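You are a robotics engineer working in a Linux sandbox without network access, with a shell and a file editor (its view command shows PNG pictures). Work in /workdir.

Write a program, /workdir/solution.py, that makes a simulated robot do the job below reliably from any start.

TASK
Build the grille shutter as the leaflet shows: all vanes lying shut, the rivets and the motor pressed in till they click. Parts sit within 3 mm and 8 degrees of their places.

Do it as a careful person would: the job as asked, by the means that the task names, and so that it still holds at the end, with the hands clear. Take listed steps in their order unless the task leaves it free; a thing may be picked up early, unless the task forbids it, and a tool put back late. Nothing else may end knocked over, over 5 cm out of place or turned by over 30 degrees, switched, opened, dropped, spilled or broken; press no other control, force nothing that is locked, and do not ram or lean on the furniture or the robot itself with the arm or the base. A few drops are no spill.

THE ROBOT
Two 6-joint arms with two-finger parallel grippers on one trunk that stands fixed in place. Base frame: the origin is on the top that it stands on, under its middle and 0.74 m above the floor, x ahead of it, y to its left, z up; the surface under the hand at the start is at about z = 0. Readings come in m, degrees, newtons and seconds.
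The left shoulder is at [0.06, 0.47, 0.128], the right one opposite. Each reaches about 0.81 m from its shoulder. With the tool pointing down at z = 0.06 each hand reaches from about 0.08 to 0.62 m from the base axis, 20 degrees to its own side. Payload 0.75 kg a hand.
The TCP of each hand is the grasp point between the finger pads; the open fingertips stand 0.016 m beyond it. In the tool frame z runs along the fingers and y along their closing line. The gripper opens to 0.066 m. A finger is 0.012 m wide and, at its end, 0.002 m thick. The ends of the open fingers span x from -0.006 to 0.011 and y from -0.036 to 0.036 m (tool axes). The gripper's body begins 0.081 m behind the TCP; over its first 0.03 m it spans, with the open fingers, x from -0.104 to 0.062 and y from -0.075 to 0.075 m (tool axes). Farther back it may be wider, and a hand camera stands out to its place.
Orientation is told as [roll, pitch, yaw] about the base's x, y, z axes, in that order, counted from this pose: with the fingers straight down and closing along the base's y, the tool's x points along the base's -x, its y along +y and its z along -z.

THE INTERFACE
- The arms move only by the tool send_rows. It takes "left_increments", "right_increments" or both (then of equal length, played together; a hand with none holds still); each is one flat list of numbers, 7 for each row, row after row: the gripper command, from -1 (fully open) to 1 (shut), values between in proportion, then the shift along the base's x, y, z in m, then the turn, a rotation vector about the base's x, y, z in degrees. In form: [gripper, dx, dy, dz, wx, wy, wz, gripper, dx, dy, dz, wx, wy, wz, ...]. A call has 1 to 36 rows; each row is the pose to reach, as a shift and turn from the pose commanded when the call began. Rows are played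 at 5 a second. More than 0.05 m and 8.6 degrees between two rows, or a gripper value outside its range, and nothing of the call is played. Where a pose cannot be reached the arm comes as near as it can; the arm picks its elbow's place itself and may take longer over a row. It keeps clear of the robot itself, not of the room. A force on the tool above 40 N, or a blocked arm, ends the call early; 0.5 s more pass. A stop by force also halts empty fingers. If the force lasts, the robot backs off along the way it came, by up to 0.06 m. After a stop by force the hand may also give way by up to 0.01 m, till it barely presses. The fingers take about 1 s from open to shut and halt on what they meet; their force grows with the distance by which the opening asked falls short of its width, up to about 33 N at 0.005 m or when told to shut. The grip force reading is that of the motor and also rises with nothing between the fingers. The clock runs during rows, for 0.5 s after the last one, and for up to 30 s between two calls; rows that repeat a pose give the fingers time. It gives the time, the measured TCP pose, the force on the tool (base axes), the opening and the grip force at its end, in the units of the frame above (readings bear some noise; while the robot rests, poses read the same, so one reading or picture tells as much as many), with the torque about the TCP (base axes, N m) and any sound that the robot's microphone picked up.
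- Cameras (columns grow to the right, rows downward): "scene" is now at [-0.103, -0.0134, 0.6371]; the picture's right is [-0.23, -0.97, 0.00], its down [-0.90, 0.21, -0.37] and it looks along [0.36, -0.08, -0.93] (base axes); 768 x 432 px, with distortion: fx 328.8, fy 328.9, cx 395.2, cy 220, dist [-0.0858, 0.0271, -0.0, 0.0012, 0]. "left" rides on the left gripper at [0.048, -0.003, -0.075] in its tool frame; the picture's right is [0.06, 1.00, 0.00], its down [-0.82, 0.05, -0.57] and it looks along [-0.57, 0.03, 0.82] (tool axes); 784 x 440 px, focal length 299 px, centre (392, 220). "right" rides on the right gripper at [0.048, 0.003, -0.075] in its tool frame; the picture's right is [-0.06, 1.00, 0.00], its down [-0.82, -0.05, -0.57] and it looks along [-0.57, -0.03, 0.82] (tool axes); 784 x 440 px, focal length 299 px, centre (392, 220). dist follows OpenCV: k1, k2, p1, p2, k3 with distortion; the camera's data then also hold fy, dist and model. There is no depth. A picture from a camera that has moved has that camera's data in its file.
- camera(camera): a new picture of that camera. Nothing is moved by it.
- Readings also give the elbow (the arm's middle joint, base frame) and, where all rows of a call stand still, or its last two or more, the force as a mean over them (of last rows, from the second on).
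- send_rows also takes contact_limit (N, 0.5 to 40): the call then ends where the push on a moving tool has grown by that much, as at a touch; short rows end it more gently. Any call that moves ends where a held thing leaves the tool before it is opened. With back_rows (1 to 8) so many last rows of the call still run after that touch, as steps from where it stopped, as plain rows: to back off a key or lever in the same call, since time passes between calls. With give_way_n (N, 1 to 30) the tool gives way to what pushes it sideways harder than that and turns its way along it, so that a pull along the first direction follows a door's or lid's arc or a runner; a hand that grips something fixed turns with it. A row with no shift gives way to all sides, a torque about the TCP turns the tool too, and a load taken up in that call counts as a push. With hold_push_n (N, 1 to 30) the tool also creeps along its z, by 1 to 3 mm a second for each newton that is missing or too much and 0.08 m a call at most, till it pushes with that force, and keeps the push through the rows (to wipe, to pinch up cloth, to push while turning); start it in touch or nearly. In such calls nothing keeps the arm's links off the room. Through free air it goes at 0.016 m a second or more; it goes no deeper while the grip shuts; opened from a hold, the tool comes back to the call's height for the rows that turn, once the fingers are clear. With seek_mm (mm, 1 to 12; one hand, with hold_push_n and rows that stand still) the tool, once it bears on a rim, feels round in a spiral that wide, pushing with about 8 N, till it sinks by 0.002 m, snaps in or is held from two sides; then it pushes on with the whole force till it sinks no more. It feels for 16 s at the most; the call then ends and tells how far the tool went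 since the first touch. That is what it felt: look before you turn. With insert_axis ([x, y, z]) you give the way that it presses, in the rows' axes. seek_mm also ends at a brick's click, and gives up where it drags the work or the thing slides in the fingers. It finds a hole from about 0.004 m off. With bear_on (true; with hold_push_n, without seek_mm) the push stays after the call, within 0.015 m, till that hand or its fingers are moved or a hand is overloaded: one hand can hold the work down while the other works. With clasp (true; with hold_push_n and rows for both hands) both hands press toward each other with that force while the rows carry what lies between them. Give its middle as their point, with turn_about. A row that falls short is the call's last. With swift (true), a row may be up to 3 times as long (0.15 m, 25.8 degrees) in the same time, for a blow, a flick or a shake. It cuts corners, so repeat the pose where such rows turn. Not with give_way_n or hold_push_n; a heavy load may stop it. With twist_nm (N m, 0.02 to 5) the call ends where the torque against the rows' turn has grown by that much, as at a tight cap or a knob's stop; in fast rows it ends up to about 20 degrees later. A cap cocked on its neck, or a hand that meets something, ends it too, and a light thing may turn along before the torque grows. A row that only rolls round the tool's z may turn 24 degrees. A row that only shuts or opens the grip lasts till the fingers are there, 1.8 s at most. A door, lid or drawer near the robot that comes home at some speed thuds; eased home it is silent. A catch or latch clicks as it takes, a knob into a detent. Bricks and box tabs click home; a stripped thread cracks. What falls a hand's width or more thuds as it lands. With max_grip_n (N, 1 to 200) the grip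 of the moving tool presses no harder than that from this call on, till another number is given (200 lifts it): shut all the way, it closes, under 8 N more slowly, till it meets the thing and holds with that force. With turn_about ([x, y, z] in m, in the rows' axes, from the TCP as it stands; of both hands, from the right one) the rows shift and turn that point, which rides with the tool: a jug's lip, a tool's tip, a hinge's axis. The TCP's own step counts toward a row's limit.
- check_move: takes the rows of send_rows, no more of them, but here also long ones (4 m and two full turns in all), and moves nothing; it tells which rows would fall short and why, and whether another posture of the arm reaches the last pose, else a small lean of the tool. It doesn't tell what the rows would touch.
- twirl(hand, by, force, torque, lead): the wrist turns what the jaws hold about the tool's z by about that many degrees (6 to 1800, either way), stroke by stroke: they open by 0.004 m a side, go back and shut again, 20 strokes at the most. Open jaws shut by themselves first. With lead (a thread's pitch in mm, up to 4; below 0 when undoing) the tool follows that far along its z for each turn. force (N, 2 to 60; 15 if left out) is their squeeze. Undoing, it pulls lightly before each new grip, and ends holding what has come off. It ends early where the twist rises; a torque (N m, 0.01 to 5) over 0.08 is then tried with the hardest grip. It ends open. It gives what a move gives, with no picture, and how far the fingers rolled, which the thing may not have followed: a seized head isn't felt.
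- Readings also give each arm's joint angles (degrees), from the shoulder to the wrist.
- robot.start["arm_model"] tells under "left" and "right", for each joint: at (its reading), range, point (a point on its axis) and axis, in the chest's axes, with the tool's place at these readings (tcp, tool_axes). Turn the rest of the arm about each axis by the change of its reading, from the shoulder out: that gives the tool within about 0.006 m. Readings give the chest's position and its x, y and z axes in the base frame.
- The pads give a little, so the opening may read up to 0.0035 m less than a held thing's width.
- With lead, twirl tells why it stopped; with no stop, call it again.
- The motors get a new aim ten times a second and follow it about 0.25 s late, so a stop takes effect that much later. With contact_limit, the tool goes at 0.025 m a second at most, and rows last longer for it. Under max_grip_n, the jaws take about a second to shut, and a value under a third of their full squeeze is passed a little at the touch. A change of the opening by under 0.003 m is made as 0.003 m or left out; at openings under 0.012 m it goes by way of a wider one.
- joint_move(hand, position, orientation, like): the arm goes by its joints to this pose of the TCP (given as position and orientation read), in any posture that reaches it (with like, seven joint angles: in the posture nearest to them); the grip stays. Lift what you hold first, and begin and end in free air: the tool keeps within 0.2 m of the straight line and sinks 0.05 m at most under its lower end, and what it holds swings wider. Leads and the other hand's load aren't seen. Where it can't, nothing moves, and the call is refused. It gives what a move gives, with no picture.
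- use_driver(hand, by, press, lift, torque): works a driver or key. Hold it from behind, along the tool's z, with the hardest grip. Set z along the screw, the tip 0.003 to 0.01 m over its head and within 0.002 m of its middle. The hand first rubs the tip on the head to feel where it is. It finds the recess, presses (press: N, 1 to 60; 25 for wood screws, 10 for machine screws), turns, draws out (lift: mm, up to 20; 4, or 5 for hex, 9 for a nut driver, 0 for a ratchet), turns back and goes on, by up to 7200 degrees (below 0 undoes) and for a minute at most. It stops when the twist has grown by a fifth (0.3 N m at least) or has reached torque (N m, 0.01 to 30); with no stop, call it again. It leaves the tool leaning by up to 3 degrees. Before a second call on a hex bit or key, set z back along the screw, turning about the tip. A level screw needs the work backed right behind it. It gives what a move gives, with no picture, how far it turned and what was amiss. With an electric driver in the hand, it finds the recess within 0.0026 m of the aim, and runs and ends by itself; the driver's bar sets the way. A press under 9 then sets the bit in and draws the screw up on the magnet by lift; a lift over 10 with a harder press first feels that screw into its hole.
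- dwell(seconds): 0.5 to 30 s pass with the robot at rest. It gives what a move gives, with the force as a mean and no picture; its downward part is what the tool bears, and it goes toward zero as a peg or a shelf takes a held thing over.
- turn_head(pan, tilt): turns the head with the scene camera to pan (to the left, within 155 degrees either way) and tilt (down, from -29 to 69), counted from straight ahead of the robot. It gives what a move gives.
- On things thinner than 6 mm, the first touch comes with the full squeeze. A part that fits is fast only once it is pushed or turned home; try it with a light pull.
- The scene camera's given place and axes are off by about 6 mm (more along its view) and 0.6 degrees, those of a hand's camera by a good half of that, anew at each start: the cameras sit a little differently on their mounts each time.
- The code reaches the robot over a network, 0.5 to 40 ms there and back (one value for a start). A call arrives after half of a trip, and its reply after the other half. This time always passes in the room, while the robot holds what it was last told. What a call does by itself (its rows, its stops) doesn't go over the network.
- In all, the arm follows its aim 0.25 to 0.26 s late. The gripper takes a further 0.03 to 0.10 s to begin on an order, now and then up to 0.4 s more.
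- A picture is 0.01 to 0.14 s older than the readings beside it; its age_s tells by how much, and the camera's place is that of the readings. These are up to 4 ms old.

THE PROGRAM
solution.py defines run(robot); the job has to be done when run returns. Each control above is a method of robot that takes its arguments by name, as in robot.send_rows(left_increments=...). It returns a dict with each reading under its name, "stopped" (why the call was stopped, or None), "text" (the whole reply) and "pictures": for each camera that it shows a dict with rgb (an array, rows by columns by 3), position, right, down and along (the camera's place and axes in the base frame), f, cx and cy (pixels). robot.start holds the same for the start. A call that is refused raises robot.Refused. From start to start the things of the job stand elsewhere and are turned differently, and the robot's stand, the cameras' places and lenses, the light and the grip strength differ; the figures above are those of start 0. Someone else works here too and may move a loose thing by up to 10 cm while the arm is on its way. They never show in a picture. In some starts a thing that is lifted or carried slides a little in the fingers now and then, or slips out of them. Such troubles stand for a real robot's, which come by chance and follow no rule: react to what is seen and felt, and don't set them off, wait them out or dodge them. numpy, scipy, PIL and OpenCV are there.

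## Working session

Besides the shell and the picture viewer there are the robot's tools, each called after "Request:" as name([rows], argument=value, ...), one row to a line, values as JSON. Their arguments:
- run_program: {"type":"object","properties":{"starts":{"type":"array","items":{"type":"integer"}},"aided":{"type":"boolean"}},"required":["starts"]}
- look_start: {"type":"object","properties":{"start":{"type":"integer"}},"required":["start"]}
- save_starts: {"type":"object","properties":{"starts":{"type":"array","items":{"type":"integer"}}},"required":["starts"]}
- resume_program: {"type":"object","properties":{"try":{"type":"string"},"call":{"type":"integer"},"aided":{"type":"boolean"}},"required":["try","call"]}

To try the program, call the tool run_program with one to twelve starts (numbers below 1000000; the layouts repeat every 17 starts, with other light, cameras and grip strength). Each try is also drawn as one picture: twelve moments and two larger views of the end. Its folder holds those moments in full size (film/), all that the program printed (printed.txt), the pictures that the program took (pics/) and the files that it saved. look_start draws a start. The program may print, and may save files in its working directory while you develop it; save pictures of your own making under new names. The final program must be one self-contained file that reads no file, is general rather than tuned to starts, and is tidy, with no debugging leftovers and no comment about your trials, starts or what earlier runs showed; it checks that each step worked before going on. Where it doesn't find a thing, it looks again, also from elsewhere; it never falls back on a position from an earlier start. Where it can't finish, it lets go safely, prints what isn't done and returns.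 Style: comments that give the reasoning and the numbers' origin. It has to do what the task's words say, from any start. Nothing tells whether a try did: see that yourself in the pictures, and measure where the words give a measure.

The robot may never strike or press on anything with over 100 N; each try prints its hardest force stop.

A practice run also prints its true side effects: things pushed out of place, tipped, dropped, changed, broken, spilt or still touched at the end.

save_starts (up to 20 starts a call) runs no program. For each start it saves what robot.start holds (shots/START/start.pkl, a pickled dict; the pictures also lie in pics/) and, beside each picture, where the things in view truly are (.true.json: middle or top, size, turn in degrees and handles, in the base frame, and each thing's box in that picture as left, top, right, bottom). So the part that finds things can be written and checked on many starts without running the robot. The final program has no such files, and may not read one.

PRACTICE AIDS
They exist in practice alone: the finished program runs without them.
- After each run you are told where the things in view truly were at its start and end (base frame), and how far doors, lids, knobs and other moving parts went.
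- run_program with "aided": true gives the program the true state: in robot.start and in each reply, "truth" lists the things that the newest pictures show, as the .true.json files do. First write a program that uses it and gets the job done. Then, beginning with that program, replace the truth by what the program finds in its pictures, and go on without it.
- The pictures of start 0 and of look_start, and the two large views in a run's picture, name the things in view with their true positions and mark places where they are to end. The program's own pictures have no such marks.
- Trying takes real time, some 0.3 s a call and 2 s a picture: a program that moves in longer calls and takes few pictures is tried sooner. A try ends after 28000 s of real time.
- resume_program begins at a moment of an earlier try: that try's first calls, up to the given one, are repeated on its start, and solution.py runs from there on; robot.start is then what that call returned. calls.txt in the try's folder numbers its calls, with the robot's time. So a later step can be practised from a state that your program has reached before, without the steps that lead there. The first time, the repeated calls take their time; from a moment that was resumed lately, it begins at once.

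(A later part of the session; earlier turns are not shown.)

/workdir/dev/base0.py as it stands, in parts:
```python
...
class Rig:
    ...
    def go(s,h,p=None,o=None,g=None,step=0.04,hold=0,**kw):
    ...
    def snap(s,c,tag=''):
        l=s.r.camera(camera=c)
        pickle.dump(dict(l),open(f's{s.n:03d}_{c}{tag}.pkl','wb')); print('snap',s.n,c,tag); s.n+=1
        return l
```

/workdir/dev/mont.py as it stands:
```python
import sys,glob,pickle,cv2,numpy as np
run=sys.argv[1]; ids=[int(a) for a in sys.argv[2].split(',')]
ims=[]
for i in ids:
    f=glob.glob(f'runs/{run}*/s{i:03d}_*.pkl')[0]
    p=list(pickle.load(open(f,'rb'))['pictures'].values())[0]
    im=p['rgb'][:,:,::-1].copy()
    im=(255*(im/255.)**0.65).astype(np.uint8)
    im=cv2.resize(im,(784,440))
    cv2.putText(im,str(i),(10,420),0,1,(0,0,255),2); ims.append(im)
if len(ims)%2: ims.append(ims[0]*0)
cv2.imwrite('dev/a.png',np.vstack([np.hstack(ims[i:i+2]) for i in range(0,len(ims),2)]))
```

View /workdir/dev/b.png

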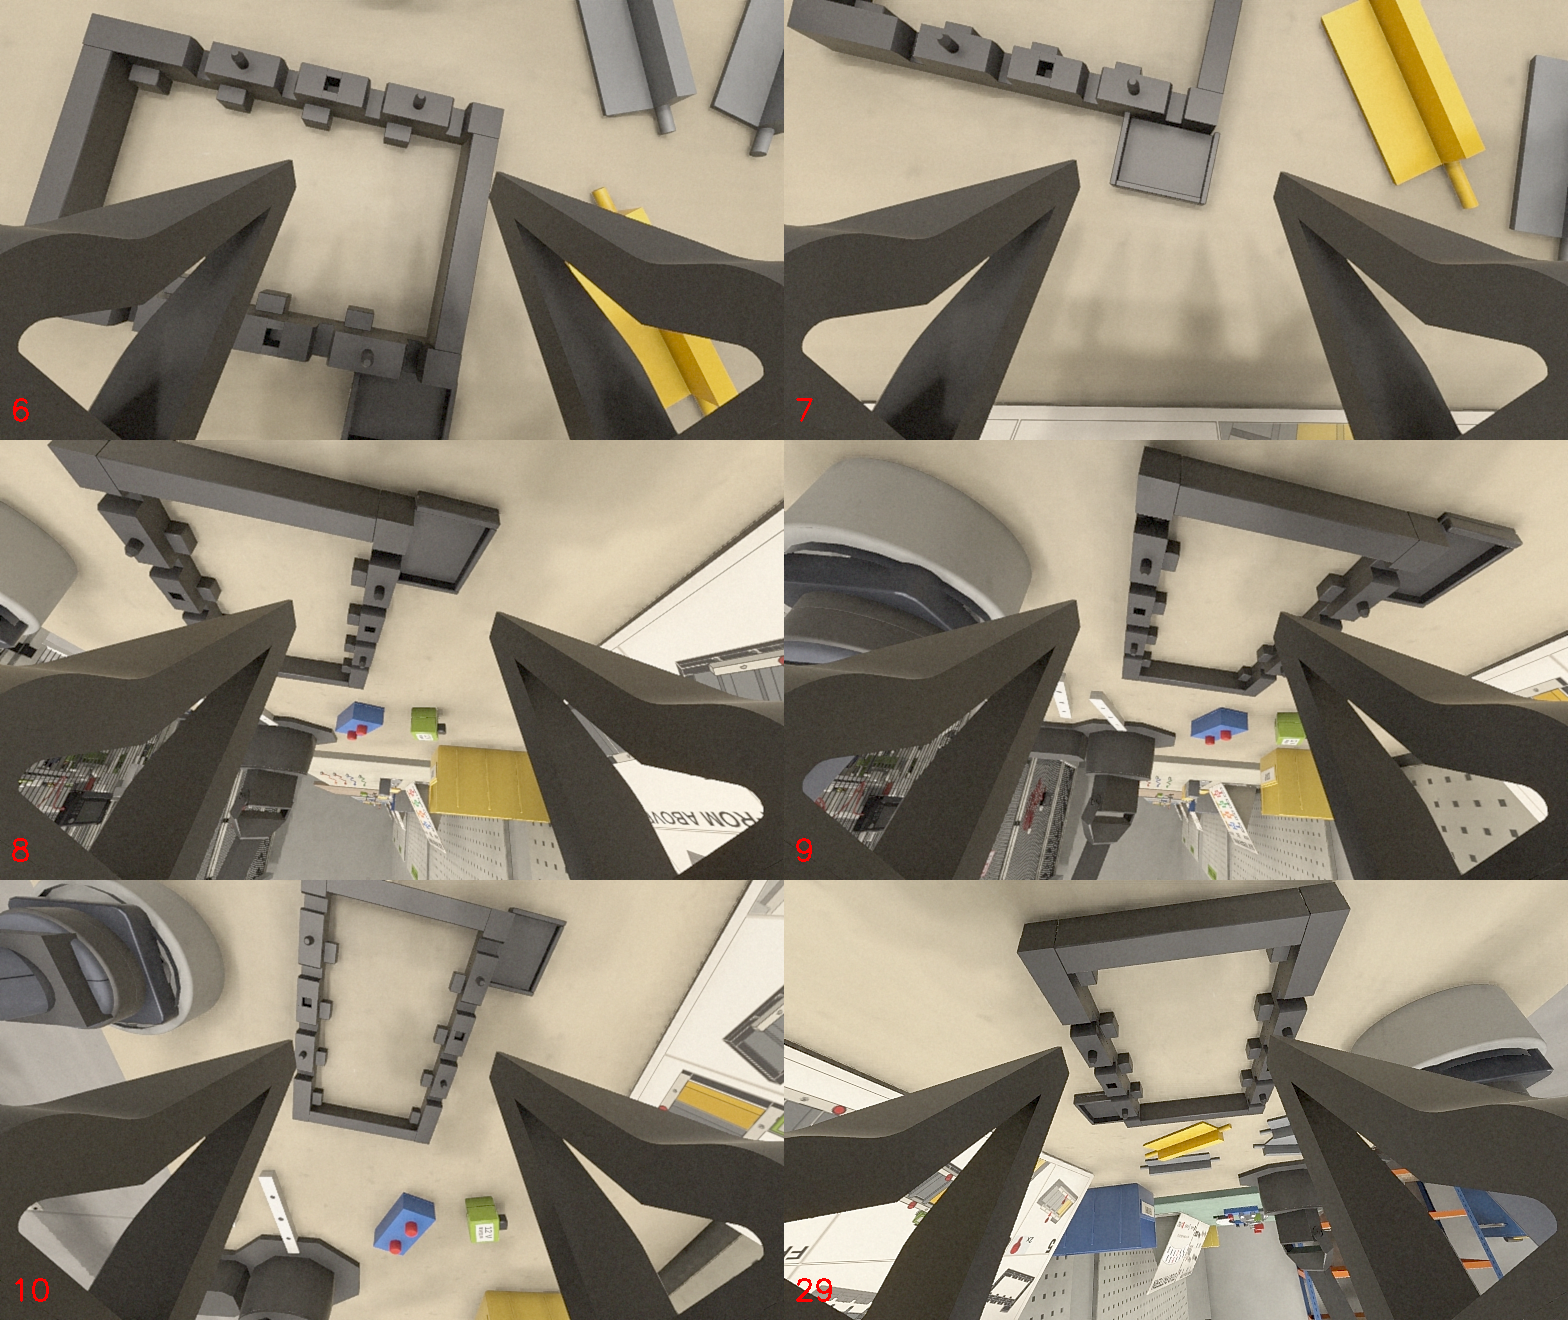

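View /workdir/dev/c.png

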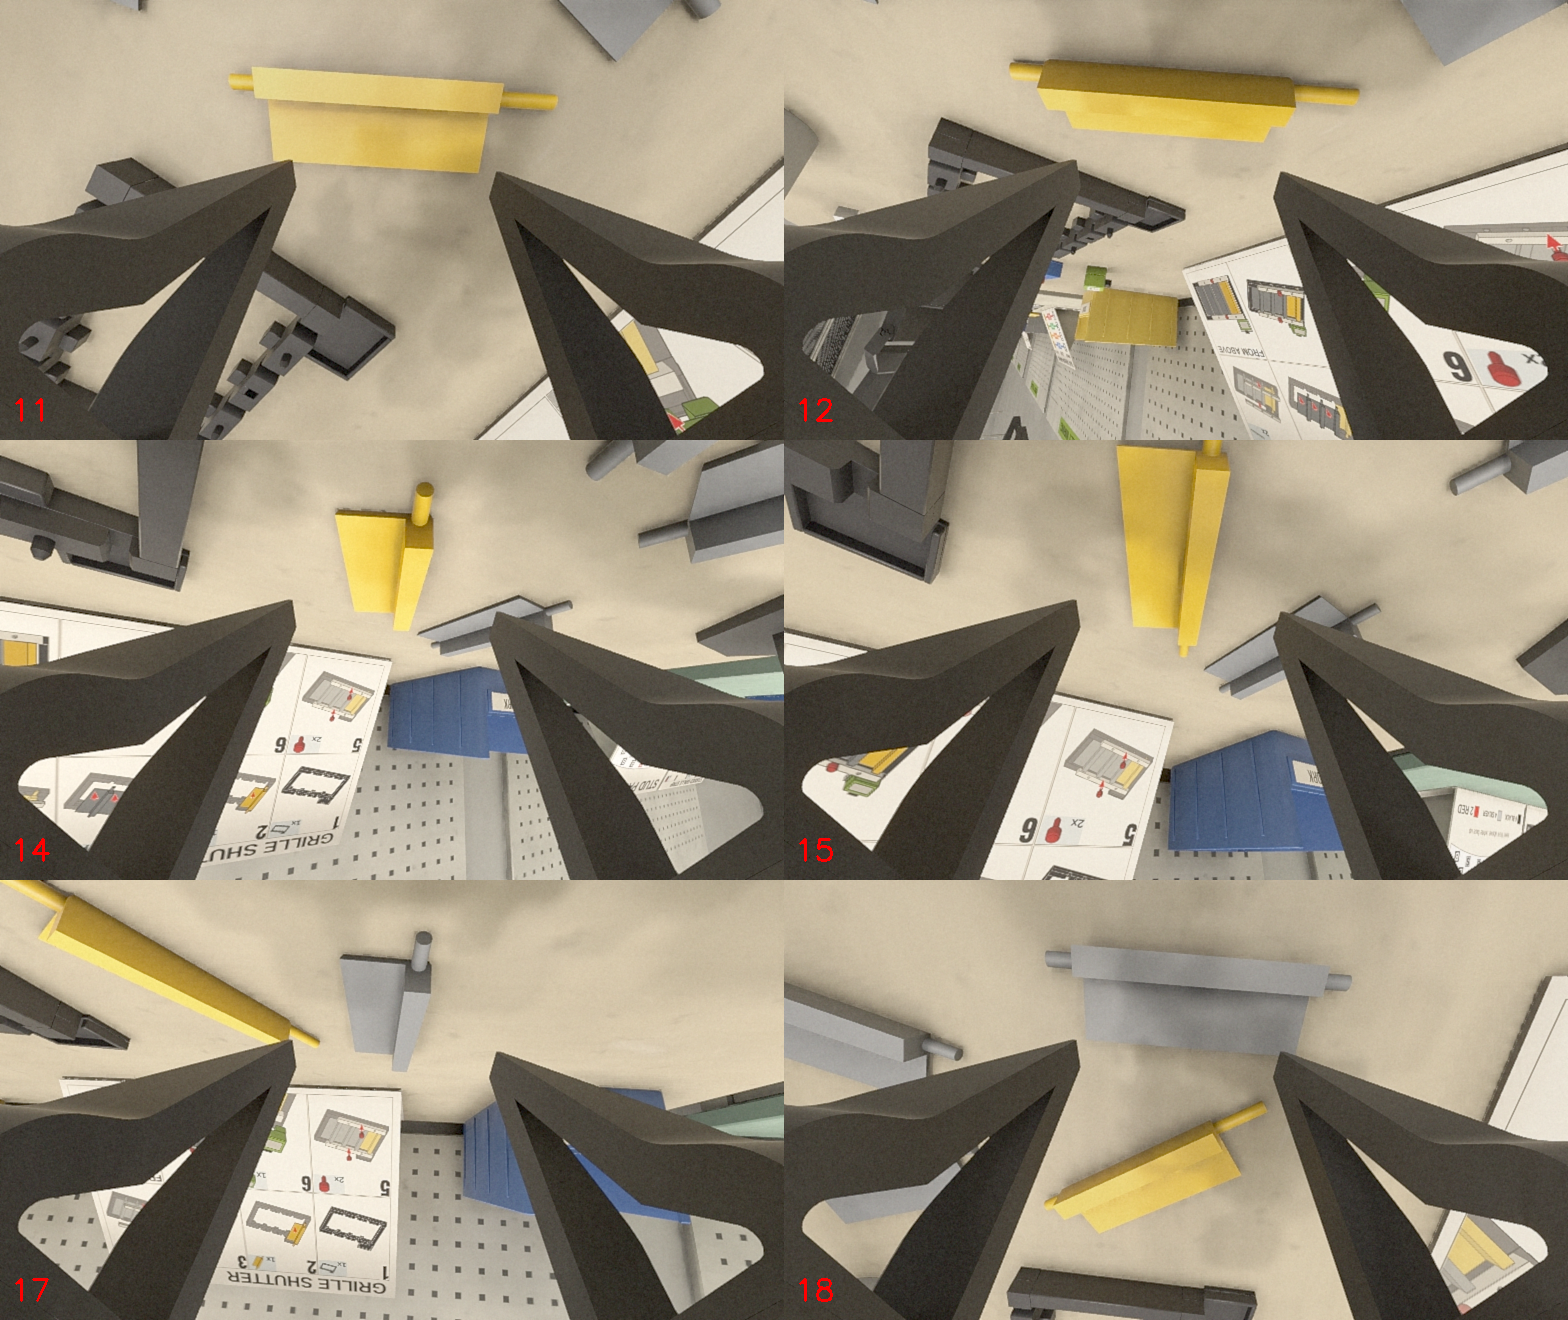

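View /workdir/dev/a.png

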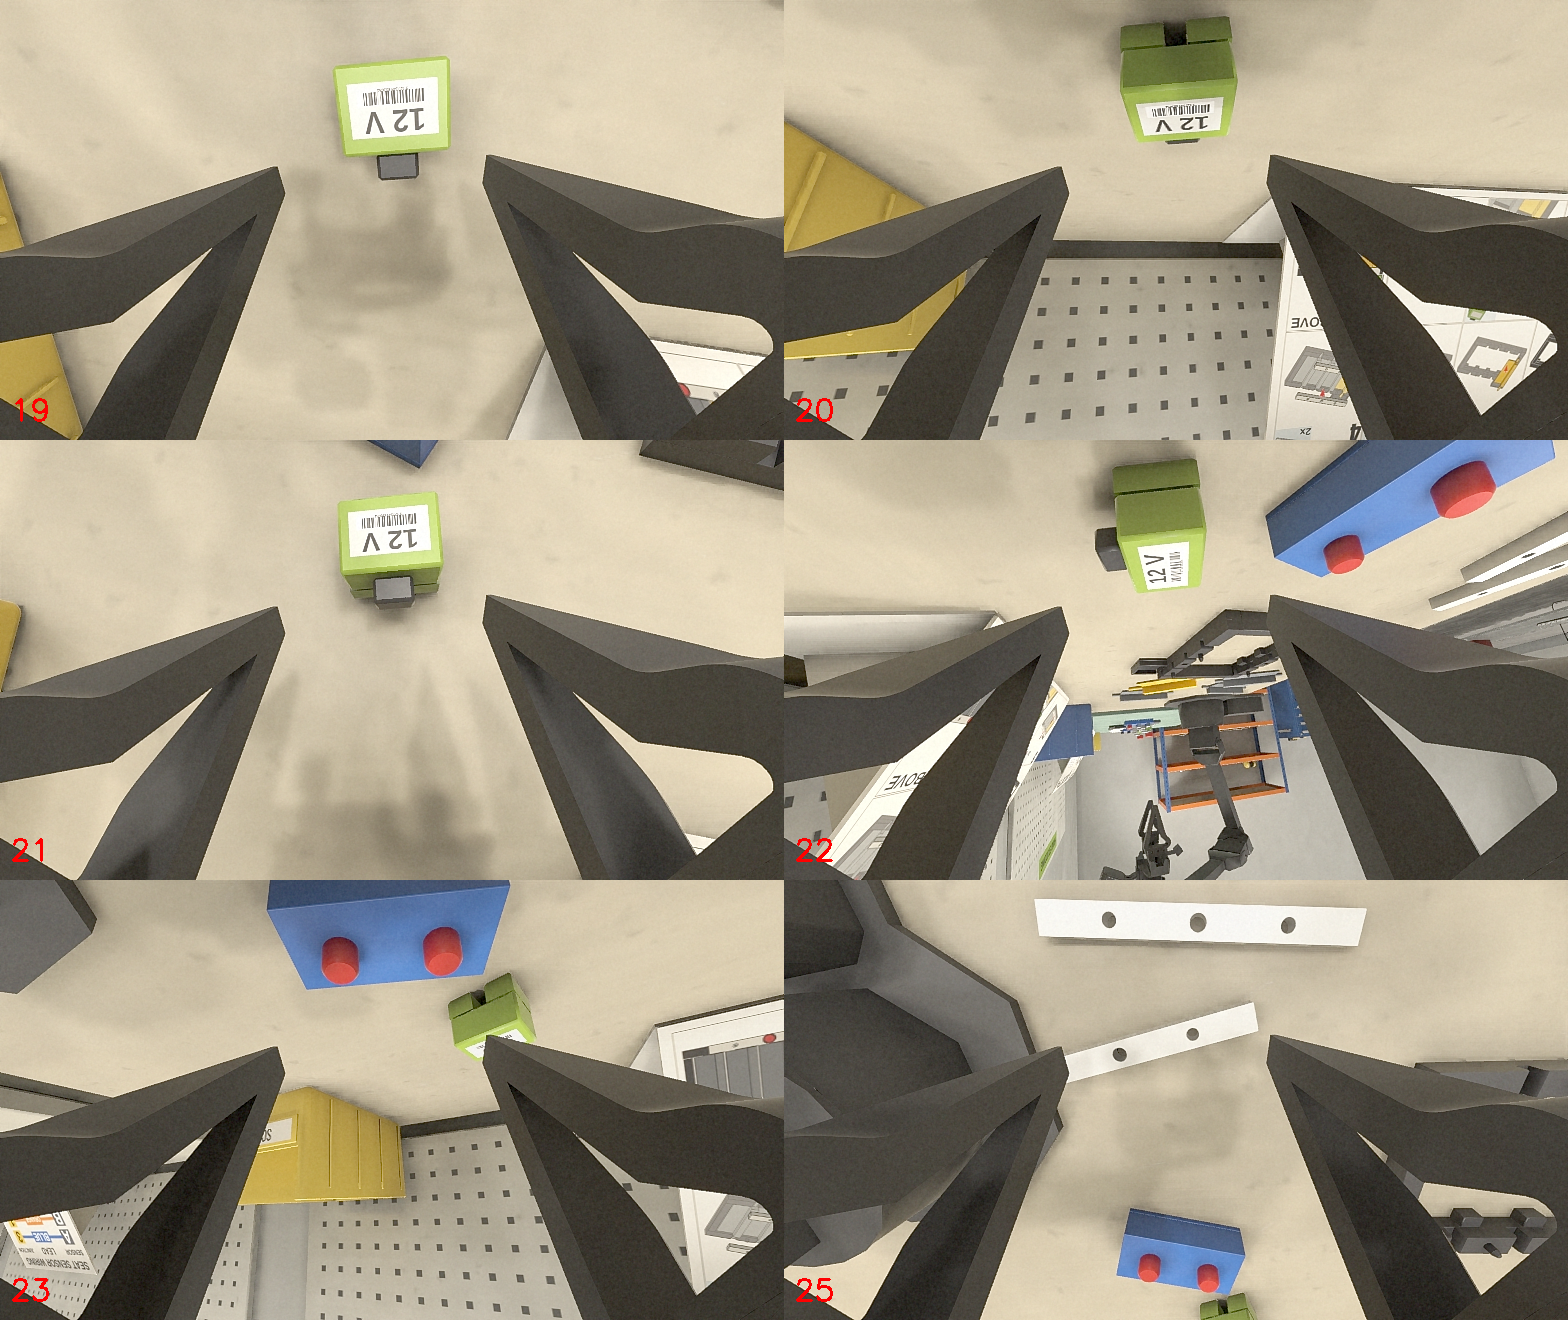

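```bash
cd /workdir; cat dev/base0.py > solution.py; cat >> solution.py <<'EOF'
def shot(R,h):
    R.snap(h); pickle.dump(dict(R.last),open(f'r{R.n-1:03d}.pkl','wb'))
def run(robot):
    R=Rig(robot)
    t0=time.time()
    R.go('right',[0.25,-0.5,0.25],[0,0,0])
    R.go('left',[0.25,0.4,0.25],[0,0,0])
    R.go('right',[0.27,-0.5,0.06],[0,25,-90])
    R.go('left',[0.25,0.42,0.06],[0,25,90])
    for h in ('left','right'):
        for g in (-1,-0.35,0.2,0.62,1):
            R.go(h,g=g,hold=4); shot(R,h)
        R.go(h,g=-1,hold=4)
    R.go('right',[0.25,-0.4,0.25],[0,0,0])
    R.go('left',[0.25,0.4,0.25],[0,0,0])
    h='left'
    p=np.array([0.17,-0.02,0.12])
    R.go(h,p,[0,15,-8]); shot(R,h)
    for k in range(5):
        l=robot.dwell(seconds=[0.5,0.5,1,2,5][k]); R.last=l; print('dwell',l['time'],l['left_position'],l['left_orientation'],l['left_force'])
    shot(R,h)
    for ax in range(3):
        print('axis',ax)
        for k,d in enumerate([1,1,1,1,2,2,4,-1,-1,-1,-1,-2,-2,-4,-4]):
            p[ax]+=d*1e-3; R.go(h,p)
            if k in (6,10,14): shot(R,h)
    print('real',time.time()-t0)
EOF
```

```text
(no output)
```

Request:
run_program(starts=[0,9])

```text
start 0: the program ran to its end; ended at 88 s after 90 calls; force stops 0; side effects: none; picture: runs/005_start0/film.png
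truly, at the start (base frame, m): shutter frame middle [0.198, -0.048, 0.015], turned -98.0 degrees; drive vane middle [0.232, 0.151, 0.009], turned -62.0 degrees; shutter vane middle [0.253, 0.254, 0.009], turned -95.0 degrees; shutter vane middle [0.057, 0.142, 0.009], turned -77.0 degrees; shutter vane middle [0.06, 0.241, 0.009], turned -112.0 degrees; keeper bar middle [0.057, -0.314, 0.006], turned -84.0 degrees; keeper bar middle [-0.001, -0.259, 0.006], turned -102.0 degrees; push rivet middle [0.227, -0.286, 0.022], turned -112.0 degrees; push rivet middle [0.211, -0.327, 0.022], turned -112.0 degrees; shutter motor middle [0.32, -0.275, 0.018], turned -75.0 degrees; leaflet middle [0.472, 0.051, 0.133], turned -93.0 degrees; rivet holder middle [0.219, -0.306, 0.013], turned -112.0 degrees; parts bin middle [0.49, 0.45, 0.063], turned -93.0 degrees
truly, at the end (base frame, m): shutter frame middle [0.198, -0.048, 0.015], turned -98.0 degrees; drive vane middle [0.232, 0.151, 0.009], turned -62.0 degrees; shutter vane middle [0.253, 0.254, 0.009], turned -95.0 degrees; shutter vane middle [0.057, 0.142, 0.009], turned -77.0 degrees; shutter vane middle [0.06, 0.241, 0.009], turned -112.0 degrees; keeper bar middle [0.057, -0.314, 0.006], turned -84.0 degrees; keeper bar middle [-0.001, -0.259, 0.006], turned -102.0 degrees; push rivet middle [0.227, -0.286, 0.022], turned -112.0 degrees; push rivet middle [0.211, -0.327, 0.022], turned -112.0 degrees; shutter motor middle [0.32, -0.275, 0.018], turned -75.0 degrees; rivet holder middle [0.219, -0.306, 0.013], turned -112.0 degrees; leaflet middle [0.472, 0.051, 0.133], turned -93.0 degrees; parts bin middle [0.49, -0.55, 0.063], turned -87.0 degrees
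]
left cmd [ 0.166 -0.024  0.122] [ 0. 15. -8.] got [0.1694, -0.0195, 0.1196] [0.5, 14.7, -7.7] F [-2.8, 9.5, -2.9] w 0.066 q [72.2, 35.8, 0.0, 58.8, 13.1, 92.3, 64.1] None []
left cmd [ 0.166 -0.024  0.123] [ 0. 15. -8.] got [0.1694, -0.0196, 0.1197] [0.5, 14.7, -7.7] F [-2.4, 8.7, -2.1] w 0.066 q [72.3, 35.8, 0.0, 58.7, 13.1, 92.3, 64.2] None []
left cmd [ 0.166 -0.024  0.124] [ 0. 15. -8.] got [0.1697, -0.0202, 0.123] [0.3, 14.6, -7.8] F [-2.8, 11.0, -1.6] w 0.066 q [72.3, 35.8, 0.0, 58.1, 13.1, 92.8, 64.2] None []
left cmd [ 0.166 -0.024  0.126] [ 0. 15. -8.] got [0.1694, -0.0202, 0.1243] [0.4, 14.6, -7.7] F [-3.5, 11.0, -2.5] w 0.066 q [72.3, 35.8, 0.0, 57.8, 13.1, 93.1, 64.4] None []
left cmd [ 0.166 -0.024  0.128] [ 0. 15. -8.] got [0.1696, -0.0203, 0.1261] [0.4, 14.6, -7.7] F [-2.2, 10.7, -2.9] w 0.066 q [72.3, 35.9, 0.0, 57.4, 13.1, 93.5, 64.5] None []
left cmd [ 0.166 -0.024  0.132] [ 0. 15. -8.] got [0.1694, -0.0204, 0.1292] [0.5, 14.7, -7.7] F [-2.8, 9.3, -3.3] w 0.066 q [72.3, 35.9, 0.0, 56.7, 13.1, 94.2, 64.7] None []
snap 18 left 
left cmd [ 0.166 -0.024  0.131] [ 0. 15. -8.] got [0.1694, -0.0206, 0.1293] [0.5, 14.6, -7.7] F [-2.1, 6.5, -2.3] w 0.066 q [72.3, 35.9, 0.0, 56.7, 13.1, 94.2, 64.7] None []
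left cmd [ 0.166 -0.024  0.13 ] [ 0. 15. -8.] got [0.1692, -0.0212, 0.1293] [0.3, 14.6, -7.7] F [-2.1, 5.1, -0.8] w 0.066 q [72.3, 35.9, 0.0, 56.7, 13.1, 94.0, 64.7] None []
left cmd [ 0.166 -0.024  0.129] [ 0. 15. -8.] got [0.1697, -0.0219, 0.1292] [0.1, 14.5, -7.7] F [0.2, 1.2, 0.1] w 0.066 q [72.3, 35.9, 0.0, 56.7, 13.1, 93.8, 64.7] None []
left cmd [ 0.166 -0.024  0.128] [ 0. 15. -8.] got [0.1697, -0.022, 0.1292] [0.1, 14.5, -7.7] F [-0.9, 5.2, 0.1] w 0.066 q [72.3, 35.9, 0.0, 56.7, 13.1, 93.7, 64.7] None []
snap 19 left 
left cmd [ 0.166 -0.024  0.126] [ 0. 15. -8.] got [0.1698, -0.0235, 0.1286] [-0.2, 14.3, -7.7] F [1.4, -3.6, 2.6] w 0.066 q [72.3, 35.9, 0.0, 56.7, 13.1, 93.3, 64.7] None []
left cmd [ 0.166 -0.024  0.124] [ 0. 15. -8.] got [0.1699, -0.0235, 0.127] [-0.2, 14.3, -7.6] F [0.5, -3.7, 2.5] w 0.066 q [72.3, 35.9, 0.0, 57.1, 13.1, 93.0, 64.7] None []
left cmd [ 0.166 -0.024  0.12 ] [ 0. 15. -8.] got [0.1697, -0.0233, 0.1223] [-0.2, 14.3, -7.4] F [1.3, -2.5, 2.6] w 0.066 q [72.3, 35.9, 0.0, 57.9, 13.1, 92.1, 64.7] None []
left cmd [ 0.166 -0.024  0.116] [ 0. 15. -8.] got [0.1698, -0.0237, 0.1198] [-0.3, 14.3, -7.5] F [0.9, -1.4, 2.9] w 0.066 q [72.3, 36.0, 0.0, 58.3, 13.1, 91.5, 64.5] None []
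snap 20 left 
real 54.95929718017578

start 9: the program ran to its end; ended at 85 s after 90 calls; force stops 0; side effects: none; picture: runs/005_start9/film.png
truly, at the start (base frame, m): shutter frame middle [0.171, -0.016, 0.015], turned -91.0 degrees; drive vane middle [0.26, 0.15, 0.009], turned -78.0 degrees; shutter vane middle [0.226, 0.279, 0.009], turned -104.0 degrees; shutter vane middle [0.039, 0.156, 0.009], turned -87.0 degrees; shutter vane middle [0.063, 0.266, 0.009], turned -116.0 degrees; keeper bar middle [0.01, -0.284, 0.006], turned -69.0 degrees; keeper bar middle [0.104, -0.244, 0.006], turned -103.0 degrees; push rivet middle [0.185, -0.249, 0.022], turned -89.0 degrees; push rivet middle [0.185, -0.293, 0.022], turned -89.0 degrees; shutter motor middle [0.333, -0.297, 0.018], turned -74.0 degrees; leaflet middle [0.468, 0.028, 0.133], turned -89.0 degrees; rivet holder middle [0.185, -0.271, 0.013], turned -89.0 degrees; parts bin middle [0.49, 0.45, 0.063], turned -93.0 degrees; parts bin middle [0.49, -0.55, 0.063], turned -87.0 degrees
truly, at the end (base frame, m): shutter frame middle [0.171, -0.016, 0.015], turned -91.0 degrees; drive vane middle [0.26, 0.15, 0.009], turned -78.0 degrees; shutter vane middle [0.226, 0.279, 0.009], turned -104.0 degrees; shutter vane middle [0.039, 0.156, 0.009], turned -87.0 degrees; shutter vane middle [0.063, 0.266, 0.009], turned -116.0 degrees; keeper bar middle [0.01, -0.284, 0.006], turned -69.0 degrees; keeper bar middle [0.104, -0.244, 0.006], turned -103.0 degrees; push rivet middle [0.185, -0.249, 0.022], turned -89.0 degrees; push rivet middle [0.185, -0.293, 0.022], turned -89.0 degrees; shutter motor middle [0.333, -0.297, 0.018], turned -74.0 degrees; rivet holder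 middle [0.185, -0.271, 0.013], turned -89.0 degrees; leaflet middle [0.468, 0.028, 0.133], turned -89.0 degrees; parts bin middle [0.49, -0.55, 0.063], turned -87.0 degrees
ne []
left cmd [ 0.166 -0.024  0.122] [ 0. 15. -8.] got [0.1689, -0.0207, 0.1188] [0.6, 14.4, -7.7] F [-3.2, 7.5, -1.8] w 0.066 q [72.5, 36.0, 0.0, 58.4, 12.8, 92.3, 64.4] None []
left cmd [ 0.166 -0.024  0.123] [ 0. 15. -8.] got [0.1688, -0.0204, 0.1188] [0.7, 14.5, -7.7] F [-1.9, 9.0, -2.3] w 0.066 q [72.5, 36.0, 0.0, 58.4, 12.8, 92.4, 64.4] None []
left cmd [ 0.166 -0.024  0.124] [ 0. 15. -8.] got [0.1688, -0.0209, 0.1206] [0.6, 14.4, -7.7] F [-1.3, 8.0, -1.8] w 0.066 q [72.5, 36.1, 0.0, 58.1, 12.8, 92.7, 64.5] None []
left cmd [ 0.166 -0.024  0.126] [ 0. 15. -8.] got [0.1684, -0.0202, 0.1211] [0.8, 14.5, -7.7] F [-2.2, 8.5, -2.2] w 0.066 q [72.5, 36.1, 0.0, 58.0, 12.8, 92.9, 64.5] None []
left cmd [ 0.166 -0.024  0.128] [ 0. 15. -8.] got [0.1687, -0.0207, 0.1244] [0.7, 14.5, -7.7] F [-1.9, 7.6, -3.2] w 0.066 q [72.5, 36.1, 0.0, 57.3, 12.8, 93.5, 64.6] None []
left cmd [ 0.166 -0.024  0.132] [ 0. 15. -8.] got [0.1685, -0.0205, 0.1266] [0.8, 14.5, -7.7] F [-2.0, 8.0, -2.8] w 0.066 q [72.5, 36.1, 0.0, 56.9, 12.8, 94.0, 64.8] None []
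snap 18 left 
left cmd [ 0.166 -0.024  0.131] [ 0. 15. -8.] got [0.1686, -0.0212, 0.1277] [0.7, 14.4, -7.7] F [-0.8, 7.0, -2.0] w 0.066 q [72.5, 36.1, 0.0, 56.6, 12.8, 94.1, 64.8] None []
left cmd [ 0.166 -0.024  0.13 ] [ 0. 15. -8.] got [0.1686, -0.0216, 0.1277] [0.6, 14.4, -7.7] F [-0.1, 2.3, -0.8] w 0.066 q [72.5, 36.1, 0.0, 56.6, 12.8, 94.0, 64.8] None []
left cmd [ 0.166 -0.024  0.129] [ 0. 15. -8.] got [0.1691, -0.0223, 0.1279] [0.4, 14.3, -7.7] F [1.7, -1.2, 1.3] w 0.066 q [72.5, 36.1, 0.0, 56.6, 12.8, 93.8, 64.8] None []
left cmd [ 0.166 -0.024  0.128] [ 0. 15. -8.] got [0.1691, -0.0224, 0.1279] [0.4, 14.3, -7.7] F [-1.1, 5.1, -0.4] w 0.066 q [72.5, 36.1, 0.0, 56.6, 12.8, 93.8, 64.8] None []
snap 19 left 
left cmd [ 0.166 -0.024  0.126] [ 0. 15. -8.] got [0.1692, -0.0231, 0.1276] [0.2, 14.2, -7.7] F [0.0, -0.1, 2.6] w 0.066 q [72.5, 36.1, 0.0, 56.6, 12.8, 93.5, 64.8] None []
left cmd [ 0.166 -0.024  0.124] [ 0. 15. -8.] got [0.1692, -0.0239, 0.126] [0.0, 14.1, -7.6] F [1.9, -3.8, 1.9] w 0.066 q [72.5, 36.1, 0.0, 56.9, 12.8, 93.1, 64.8] None []
left cmd [ 0.166 -0.024  0.12 ] [ 0. 15. -8.] got [0.1688, -0.0231, 0.1211] [0.1, 14.2, -7.5] F [1.6, -2.5, 2.2] w 0.066 q [72.5, 36.1, 0.0, 57.8, 12.8, 92.3, 64.8] None []
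left cmd [ 0.166 -0.024  0.116] [ 0. 15. -8.] got [0.169, -0.0235, 0.1188] [0.0, 14.1, -7.5] F [0.7, -2.8, 2.2] w 0.066 q [72.5, 36.1, 0.0, 58.3, 12.8, 91.6, 64.7] None []
snap 20 left 
real 55.56318473815918
```

```bash
cd /workdir; ls runs; grep -v snap runs/005_start0/printed.txt | cut -c1-175 | sed 's/left cmd//; s/None \[\]//' | tail -n +5; python dev/mont.py 005 0,2,3,4,8,9
```

```text
002_start1
003_start0
004_start0
005_start0
005_start9
 [0.25 0.42 0.06] [ 0. 25. 90.] got [0.2492, 0.4196, 0.0691] [-1.1, 23.8, 89.2] F [0.4, -0.1, 1.6] w 0.066 q [-9.3, -21.2, 0.0, 147.5, 27.6, 60.1, 64.8] 
 [0.25 0.42 0.06] [ 0. 25. 90.] got [0.2487, 0.4209, 0.0687] [-0.9, 24.0, 89.9] F [0.3, 0.2, 1.4] w 0.045 q [-9.7, -21.2, 0.0, 147.6, 27.8, 60.0, 64.9] 
 [0.25 0.42 0.06] [ 0. 25. 90.] got [0.2484, 0.421, 0.0682] [-0.8, 23.9, 89.9] F [-0.6, 0.2, 0.9] w 0.0261 q [-9.7, -21.1, 0.0, 147.6, 27.7, 60.0, 64.9] 
 [0.25 0.42 0.06] [ 0. 25. 90.] got [0.2487, 0.4207, 0.0679] [-0.8, 23.9, 89.9] F [1.8, 0.6, 2.2] w 0.0129 q [-9.8, -21.1, 0.0, 147.7, 27.7, 60.0, 64.9] 
 [0.25 0.42 0.06] [ 0. 25. 90.] got [0.2484, 0.4207, 0.0678] [-0.8, 23.9, 90.0] F [2.5, 0.1, 0.0] w 0.0 q [-9.8, -21.1, 0.0, 147.7, 27.7, 60.0, 64.9] 
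 [0.25 0.42 0.06] [ 0. 25. 90.] got [0.2482, 0.4206, 0.0676] [-0.7, 23.9, 90.0] F [1.3, 0.1, 0.7] w 0.066 q [-9.8, -21.1, 0.0, 147.8, 27.7, 60.0, 64.9] 
right cmd [ 0.27 -0.5   0.06] [ -0.  25. -90.] got [0.268, -0.4991, 0.0664] [0.7, 24.4, -89.7] F [-0.7, -0.2, 1.1] w 0.066 q [-28.5, -11.5, 0.0, 139.7, 23.9, 65.4, 48.6] None 
right cmd [ 0.27 -0.5   0.06] [ -0.  25. -90.] got [0.2675, -0.4989, 0.0661] [0.4, 24.5, -89.9] F [-1.8, 0.9, 0.2] w 0.045 q [-28.5, -11.4, 0.0, 139.7, 23.8, 65.6, 48.9] None 
right cmd [ 0.27 -0.5   0.06] [ -0.  25. -90.] got [0.2675, -0.4989, 0.0661] [0.4, 24.5, -89.9] F [-1.4, 0.6, 0.8] w 0.0261 q [-28.5, -11.3, 0.0, 139.7, 23.8, 65.5, 48.9] None
right cmd [ 0.27 -0.5   0.06] [ -0.  25. -90.] got [0.2676, -0.499, 0.066] [0.4, 24.5, -90.0] F [-1.0, 1.6, 0.4] w 0.0129 q [-28.5, -11.3, 0.0, 139.7, 23.8, 65.5, 48.9] None [
right cmd [ 0.27 -0.5   0.06] [ -0.  25. -90.] got [0.2676, -0.4991, 0.0661] [0.4, 24.5, -90.0] F [-0.1, 0.5, -0.2] w 0.0 q [-28.5, -11.3, 0.0, 139.7, 23.8, 65.6, 48.9] None [
right cmd [ 0.27 -0.5   0.06] [ -0.  25. -90.] got [0.2676, -0.4991, 0.0661] [0.4, 24.5, -90.0] F [-0.2, 1.8, 1.0] w 0.066 q [-28.5, -11.3, 0.0, 139.7, 23.8, 65.6, 48.9] None 
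right cmd [ 0.25 -0.4   0.25] [0. 0. 0.] got [0.2479, -0.4015, 0.2496] [0.6, 0.7, -0.6] F [0.3, -0.7, -3.2] w 0.066 q [19.2, -29.7, 0.0, 113.7, 0.8, 96.4, 19.9] 
 [0.25 0.4  0.25] [0. 0. 0.] got [0.2474, 0.4012, 0.2503] [-0.9, 0.6, 0.5] F [-1.3, -0.2, -4.2] w 0.066 q [19.1, -29.8, 0.0, 113.6, 1.1, 96.5, 19.7] 
 [ 0.17 -0.02  0.12] [ 0. 15. -8.] got [0.1713, -0.0142, 0.118] [0.4, 14.6, -7.9] F [-2.5, 10.0, -1.2] w 0.066 q [71.9, 34.6, 0.0, 61.1, 13.0, 91.1, 63.4] 
dwell 42.9 [0.1717, -0.0156, 0.1184] [0.3, 14.6, -7.9] [-2.8, 11.5, -2.1]
dwell 44.0 [0.1717, -0.0157, 0.1185] [0.3, 14.6, -7.9] [-3.5, 9.5, -2.7]
dwell 45.5 [0.1717, -0.0159, 0.1186] [0.2, 14.5, -7.9] [-3.6, 8.2, -2.2]
dwell 48.0 [0.1713, -0.0162, 0.1186] [0.2, 14.5, -8.0] [-2.4, 8.3, -1.7]
dwell 53.6 [0.1711, -0.0167, 0.1187] [0.1, 14.5, -8.0] [-1.3, 5.8, -1.7]
axis 0
 [ 0.171 -0.02   0.12 ] [ 0. 15. -8.] got [0.1709, -0.0162, 0.1188] [0.3, 14.6, -8.0] F [-3.4, 8.8, -1.4] w 0.066 q [72.0, 35.1, 0.0, 60.2, 13.0, 91.6, 63.5] 
 [ 0.172 -0.02   0.12 ] [ 0. 15. -8.] got [0.1714, -0.0166, 0.1193] [0.3, 14.6, -8.0] F [-3.2, 10.0, -2.1] w 0.066 q [72.0, 35.1, 0.0, 59.9, 13.0, 91.7, 63.5] 
 [ 0.173 -0.02   0.12 ] [ 0. 15. -8.] got [0.1715, -0.0172, 0.1187] [0.3, 14.6, -8.0] F [-3.8, 9.9, -2.4] w 0.066 q [72.0, 35.4, 0.0, 59.7, 13.0, 91.8, 63.5] 
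 [ 0.174 -0.02   0.12 ] [ 0. 15. -8.] got [0.1715, -0.0171, 0.1188] [0.4, 14.7, -8.0] F [-3.0, 8.4, -1.6] w 0.066 q [72.0, 35.4, 0.0, 59.6, 13.0, 91.8, 63.5] 
 [ 0.176 -0.02   0.12 ] [ 0. 15. -8.] got [0.172, -0.0179, 0.1189] [0.4, 14.7, -8.0] F [-3.5, 10.4, -2.8] w 0.066 q [71.9, 35.6, 0.0, 59.2, 13.0, 92.1, 63.5] 
 [ 0.178 -0.02   0.12 ] [ 0. 15. -8.] got [0.1742, -0.018, 0.1191] [0.4, 14.7, -7.8] F [-4.8, 11.7, -2.8] w 0.066 q [71.7, 35.8, 0.0, 58.9, 13.0, 92.3, 63.5] 
 [ 0.182 -0.02   0.12 ] [ 0. 15. -8.] got [0.1781, -0.0173, 0.1194] [0.4, 14.7, -7.8] F [-3.9, 11.3, -2.1] w 0.066 q [71.2, 36.0, 0.0, 58.5, 13.0, 92.6, 63.2] 
 [ 0.181 -0.02   0.12 ] [ 0. 15. -8.] got [0.1782, -0.0174, 0.1195] [0.4, 14.7, -7.8] F [-3.9, 8.8, -1.1] w 0.066 q [71.2, 36.0, 0.0, 58.4, 13.0, 92.6, 63.2] 
 [ 0.18 -0.02  0.12] [ 0. 15. -8.] got [0.1782, -0.0175, 0.1195] [0.4, 14.7, -7.8] F [-2.6, 4.3, -0.7] w 0.066 q [71.2, 36.0, 0.0, 58.4, 13.0, 92.6, 63.2] 
 [ 0.179 -0.02   0.12 ] [ 0. 15. -8.] got [0.1783, -0.0175, 0.1195] [0.4, 14.7, -7.8] F [-2.2, 7.1, -0.5] w 0.066 q [71.2, 36.0, 0.0, 58.4, 13.0, 92.6, 63.2] 
 [ 0.178 -0.02   0.12 ] [ 0. 15. -8.] got [0.1783, -0.0177, 0.1195] [0.3, 14.7, -7.8] F [-1.5, 3.3, -1.3] w 0.066 q [71.2, 36.0, 0.0, 58.4, 13.0, 92.6, 63.2] 
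 [ 0.176 -0.02   0.12 ] [ 0. 15. -8.] got [0.1786, -0.0186, 0.1194] [0.1, 14.6, -7.8] F [1.3, -2.8, 1.3] w 0.066 q [71.2, 36.0, 0.0, 58.4, 13.0, 92.3, 63.2] 
 [ 0.174 -0.02   0.12 ] [ 0. 15. -8.] got [0.1784, -0.0191, 0.1192] [0.0, 14.6, -7.8] F [2.7, -3.5, 1.3] w 0.066 q [71.3, 36.0, 0.0, 58.4, 13.0, 92.2, 63.2] 
 [ 0.17 -0.02  0.12] [ 0. 15. -8.] got [0.1741, -0.0192, 0.1154] [0.4, 14.7, -7.8] F [2.6, -8.1, 0.8] w 0.066 q [71.7, 36.0, 0.0, 59.1, 13.0, 91.8, 63.4] 
 [ 0.166 -0.02   0.12 ] [ 0. 15. -8.] got [0.1698, -0.0183, 0.1118] [0.8, 14.8, -7.7] F [4.6, -10.8, 0.3] w 0.066 q [72.2, 36.0, 0.0, 59.9, 13.0, 91.4, 63.8] 
axis 1
 [ 0.166 -0.019  0.12 ] [ 0. 15. -8.] got [0.1694, -0.0174, 0.1115] [0.9, 14.9, -7.7] F [5.6, -11.1, -0.2] w 0.066 q [72.2, 36.0, 0.0, 60.1, 13.0, 91.4, 63.8] 
 [ 0.166 -0.018  0.12 ] [ 0. 15. -8.] got [0.1693, -0.0174, 0.1115] [0.9, 14.9, -7.7] F [4.6, -11.3, 0.2] w 0.066 q [72.2, 35.9, 0.0, 60.1, 13.0, 91.4, 63.8] 
 [ 0.166 -0.017  0.12 ] [ 0. 15. -8.] got [0.1689, -0.016, 0.1113] [0.9, 14.9, -7.6] F [3.9, -11.5, 0.3] w 0.066 q [72.2, 35.5, 0.0, 60.8, 13.0, 91.1, 63.8] 
 [ 0.166 -0.016  0.12 ] [ 0. 15. -8.] got [0.1687, -0.0156, 0.1113] [1.0, 14.9, -7.6] F [4.2, -11.4, 1.0] w 0.066 q [72.2, 35.4, 0.0, 61.0, 13.0, 91.0, 63.8] 
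 [ 0.166 -0.014  0.12 ] [ 0. 15. -8.] got [0.1678, -0.0135, 0.1119] [0.9, 14.9, -7.6] F [3.4, -12.3, 1.1] w 0.066 q [72.2, 34.9, 0.0, 61.8, 13.0, 90.6, 63.8] 
 [ 0.166 -0.012  0.12 ] [ 0. 15. -8.] got [0.1671, -0.0112, 0.1122] [1.0, 14.9, -7.5] F [3.9, -12.0, 0.8] w 0.066 q [72.2, 34.3, 0.0, 62.8, 13.0, 90.3, 63.8] 
 [ 0.166 -0.008  0.12 ] [ 0. 15. -8.] got [0.1661, -0.0079, 0.1122] [1.0, 14.9, -7.5] F [3.3, -11.5, 1.1] w 0.066 q [72.2, 33.5, 0.0, 64.2, 13.0, 89.7, 63.6] 
 [ 0.166 -0.009  0.12 ] [ 0. 15. -8.] got [0.1661, -0.0077, 0.1122] [1.0, 14.9, -7.5] F [1.2, -4.0, -0.8] w 0.066 q [72.2, 33.5, 0.0, 64.2, 13.0, 89.7, 63.6] 
 [ 0.166 -0.01   0.12 ] [ 0. 15. -8.] got [0.166, -0.0074, 0.1124] [1.1, 14.9, -7.5] F [0.0, 0.1, -1.0] w 0.066 q [72.2, 33.5, 0.0, 64.2, 13.0, 89.8, 63.6] 
 [ 0.166 -0.011  0.12 ] [ 0. 15. -8.] got [0.1658, -0.0075, 0.1131] [1.1, 15.0, -7.5] F [-2.0, 4.7, -2.8] w 0.066 q [72.2, 33.5, 0.0, 64.1, 13.1, 90.0, 63.6] 
 [ 0.166 -0.012  0.12 ] [ 0. 15. -8.] got [0.1662, -0.0085, 0.1148] [0.9, 14.9, -7.6] F [-2.2, 4.6, -1.8] w 0.066 q [72.2, 33.5, 0.0, 63.8, 13.1, 90.1, 63.6] 
 [ 0.166 -0.014  0.12 ] [ 0. 15. -8.] got [0.1667, -0.0104, 0.118] [0.5, 14.7, -7.8] F [-3.1, 8.6, -2.9] w 0.066 q [72.2, 33.5, 0.0, 63.1, 13.1, 90.3, 63.6] 
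 [ 0.166 -0.016  0.12 ] [ 0. 15. -8.] got [0.1674, -0.012, 0.1201] [0.3, 14.6, -7.9] F [-3.3, 10.6, -2.3] w 0.066 q [72.2, 33.8, 0.0, 62.2, 13.1, 90.8, 63.6] 
 [ 0.166 -0.02   0.12 ] [ 0. 15. -8.] got [0.1686, -0.0156, 0.1205] [0.3, 14.6, -7.9] F [-2.7, 10.1, -1.7] w 0.066 q [72.2, 34.7, 0.0, 60.5, 13.1, 91.5, 63.8] 
 [ 0.166 -0.024  0.12 ] [ 0. 15. -8.] got [0.1698, -0.0198, 0.1193] [0.3, 14.6, -7.8] F [-2.4, 11.1, -2.6] w 0.066 q [72.2, 35.7, 0.0, 58.9, 13.1, 92.0, 64.0] 
axis 2
 [ 0.166 -0.024  0.121] [ 0. 15. -8.] got [0.1696, -0.0198, 0.1194] [0.4, 14.6, -7.8] F [-3.1, 9.9, -3.5] w 0.066 q [72.2, 35.8, 0.0, 58.8, 13.1, 92.1, 64.1] 
 [ 0.166 -0.024  0.122] [ 0. 15. -8.] got [0.1694, -0.0195, 0.1196] [0.5, 14.7, -7.7] F [-2.8, 9.5, -2.9] w 0.066 q [72.2, 35.8, 0.0, 58.8, 13.1, 92.3, 64.1] 
 [ 0.166 -0.024  0.123] [ 0. 15. -8.] got [0.1694, -0.0196, 0.1197] [0.5, 14.7, -7.7] F [-2.4, 8.7, -2.1] w 0.066 q [72.3, 35.8, 0.0, 58.7, 13.1, 92.3, 64.2] 
 [ 0.166 -0.024  0.124] [ 0. 15. -8.] got [0.1697, -0.0202, 0.123] [0.3, 14.6, -7.8] F [-2.8, 11.0, -1.6] w 0.066 q [72.3, 35.8, 0.0, 58.1, 13.1, 92.8, 64.2] 
 [ 0.166 -0.024  0.126] [ 0. 15. -8.] got [0.1694, -0.0202, 0.1243] [0.4, 14.6, -7.7] F [-3.5, 11.0, -2.5] w 0.066 q [72.3, 35.8, 0.0, 57.8, 13.1, 93.1, 64.4] 
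 [ 0.166 -0.024  0.128] [ 0. 15. -8.] got [0.1696, -0.0203, 0.1261] [0.4, 14.6, -7.7] F [-2.2, 10.7, -2.9] w 0.066 q [72.3, 35.9, 0.0, 57.4, 13.1, 93.5, 64.5] 
 [ 0.166 -0.024  0.132] [ 0. 15. -8.] got [0.1694, -0.0204, 0.1292] [0.5, 14.7, -7.7] F [-2.8, 9.3, -3.3] w 0.066 q [72.3, 35.9, 0.0, 56.7, 13.1, 94.2, 64.7] 
 [ 0.166 -0.024  0.131] [ 0. 15. -8.] got [0.1694, -0.0206, 0.1293] [0.5, 14.6, -7.7] F [-2.1, 6.5, -2.3] w 0.066 q [72.3, 35.9, 0.0, 56.7, 13.1, 94.2, 64.7] 
 [ 0.166 -0.024  0.13 ] [ 0. 15. -8.] got [0.1692, -0.0212, 0.1293] [0.3, 14.6, -7.7] F [-2.1, 5.1, -0.8] w 0.066 q [72.3, 35.9, 0.0, 56.7, 13.1, 94.0, 64.7] 
 [ 0.166 -0.024  0.129] [ 0. 15. -8.] got [0.1697, -0.0219, 0.1292] [0.1, 14.5, -7.7] F [0.2, 1.2, 0.1] w 0.066 q [72.3, 35.9, 0.0, 56.7, 13.1, 93.8, 64.7] 
 [ 0.166 -0.024  0.128] [ 0. 15. -8.] got [0.1697, -0.022, 0.1292] [0.1, 14.5, -7.7] F [-0.9, 5.2, 0.1] w 0.066 q [72.3, 35.9, 0.0, 56.7, 13.1, 93.7, 64.7] 
 [ 0.166 -0.024  0.126] [ 0. 15. -8.] got [0.1698, -0.0235, 0.1286] [-0.2, 14.3, -7.7] F [1.4, -3.6, 2.6] w 0.066 q [72.3, 35.9, 0.0, 56.7, 13.1, 93.3, 64.7] 
 [ 0.166 -0.024  0.124] [ 0. 15. -8.] got [0.1699, -0.0235, 0.127] [-0.2, 14.3, -7.6] F [0.5, -3.7, 2.5] w 0.066 q [72.3, 35.9, 0.0, 57.1, 13.1, 93.0, 64.7] 
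 [ 0.166 -0.024  0.12 ] [ 0. 15. -8.] got [0.1697, -0.0233, 0.1223] [-0.2, 14.3, -7.4] F [1.3, -2.5, 2.6] w 0.066 q [72.3, 35.9, 0.0, 57.9, 13.1, 92.1, 64.7] 
 [ 0.166 -0.024  0.116] [ 0. 15. -8.] got [0.1698, -0.0237, 0.1198] [-0.3, 14.3, -7.5] F [0.9, -1.4, 2.9] w 0.066 q [72.3, 36.0, 0.0, 58.3, 13.1, 91.5, 64.5] 
real 54.95929718017578
```

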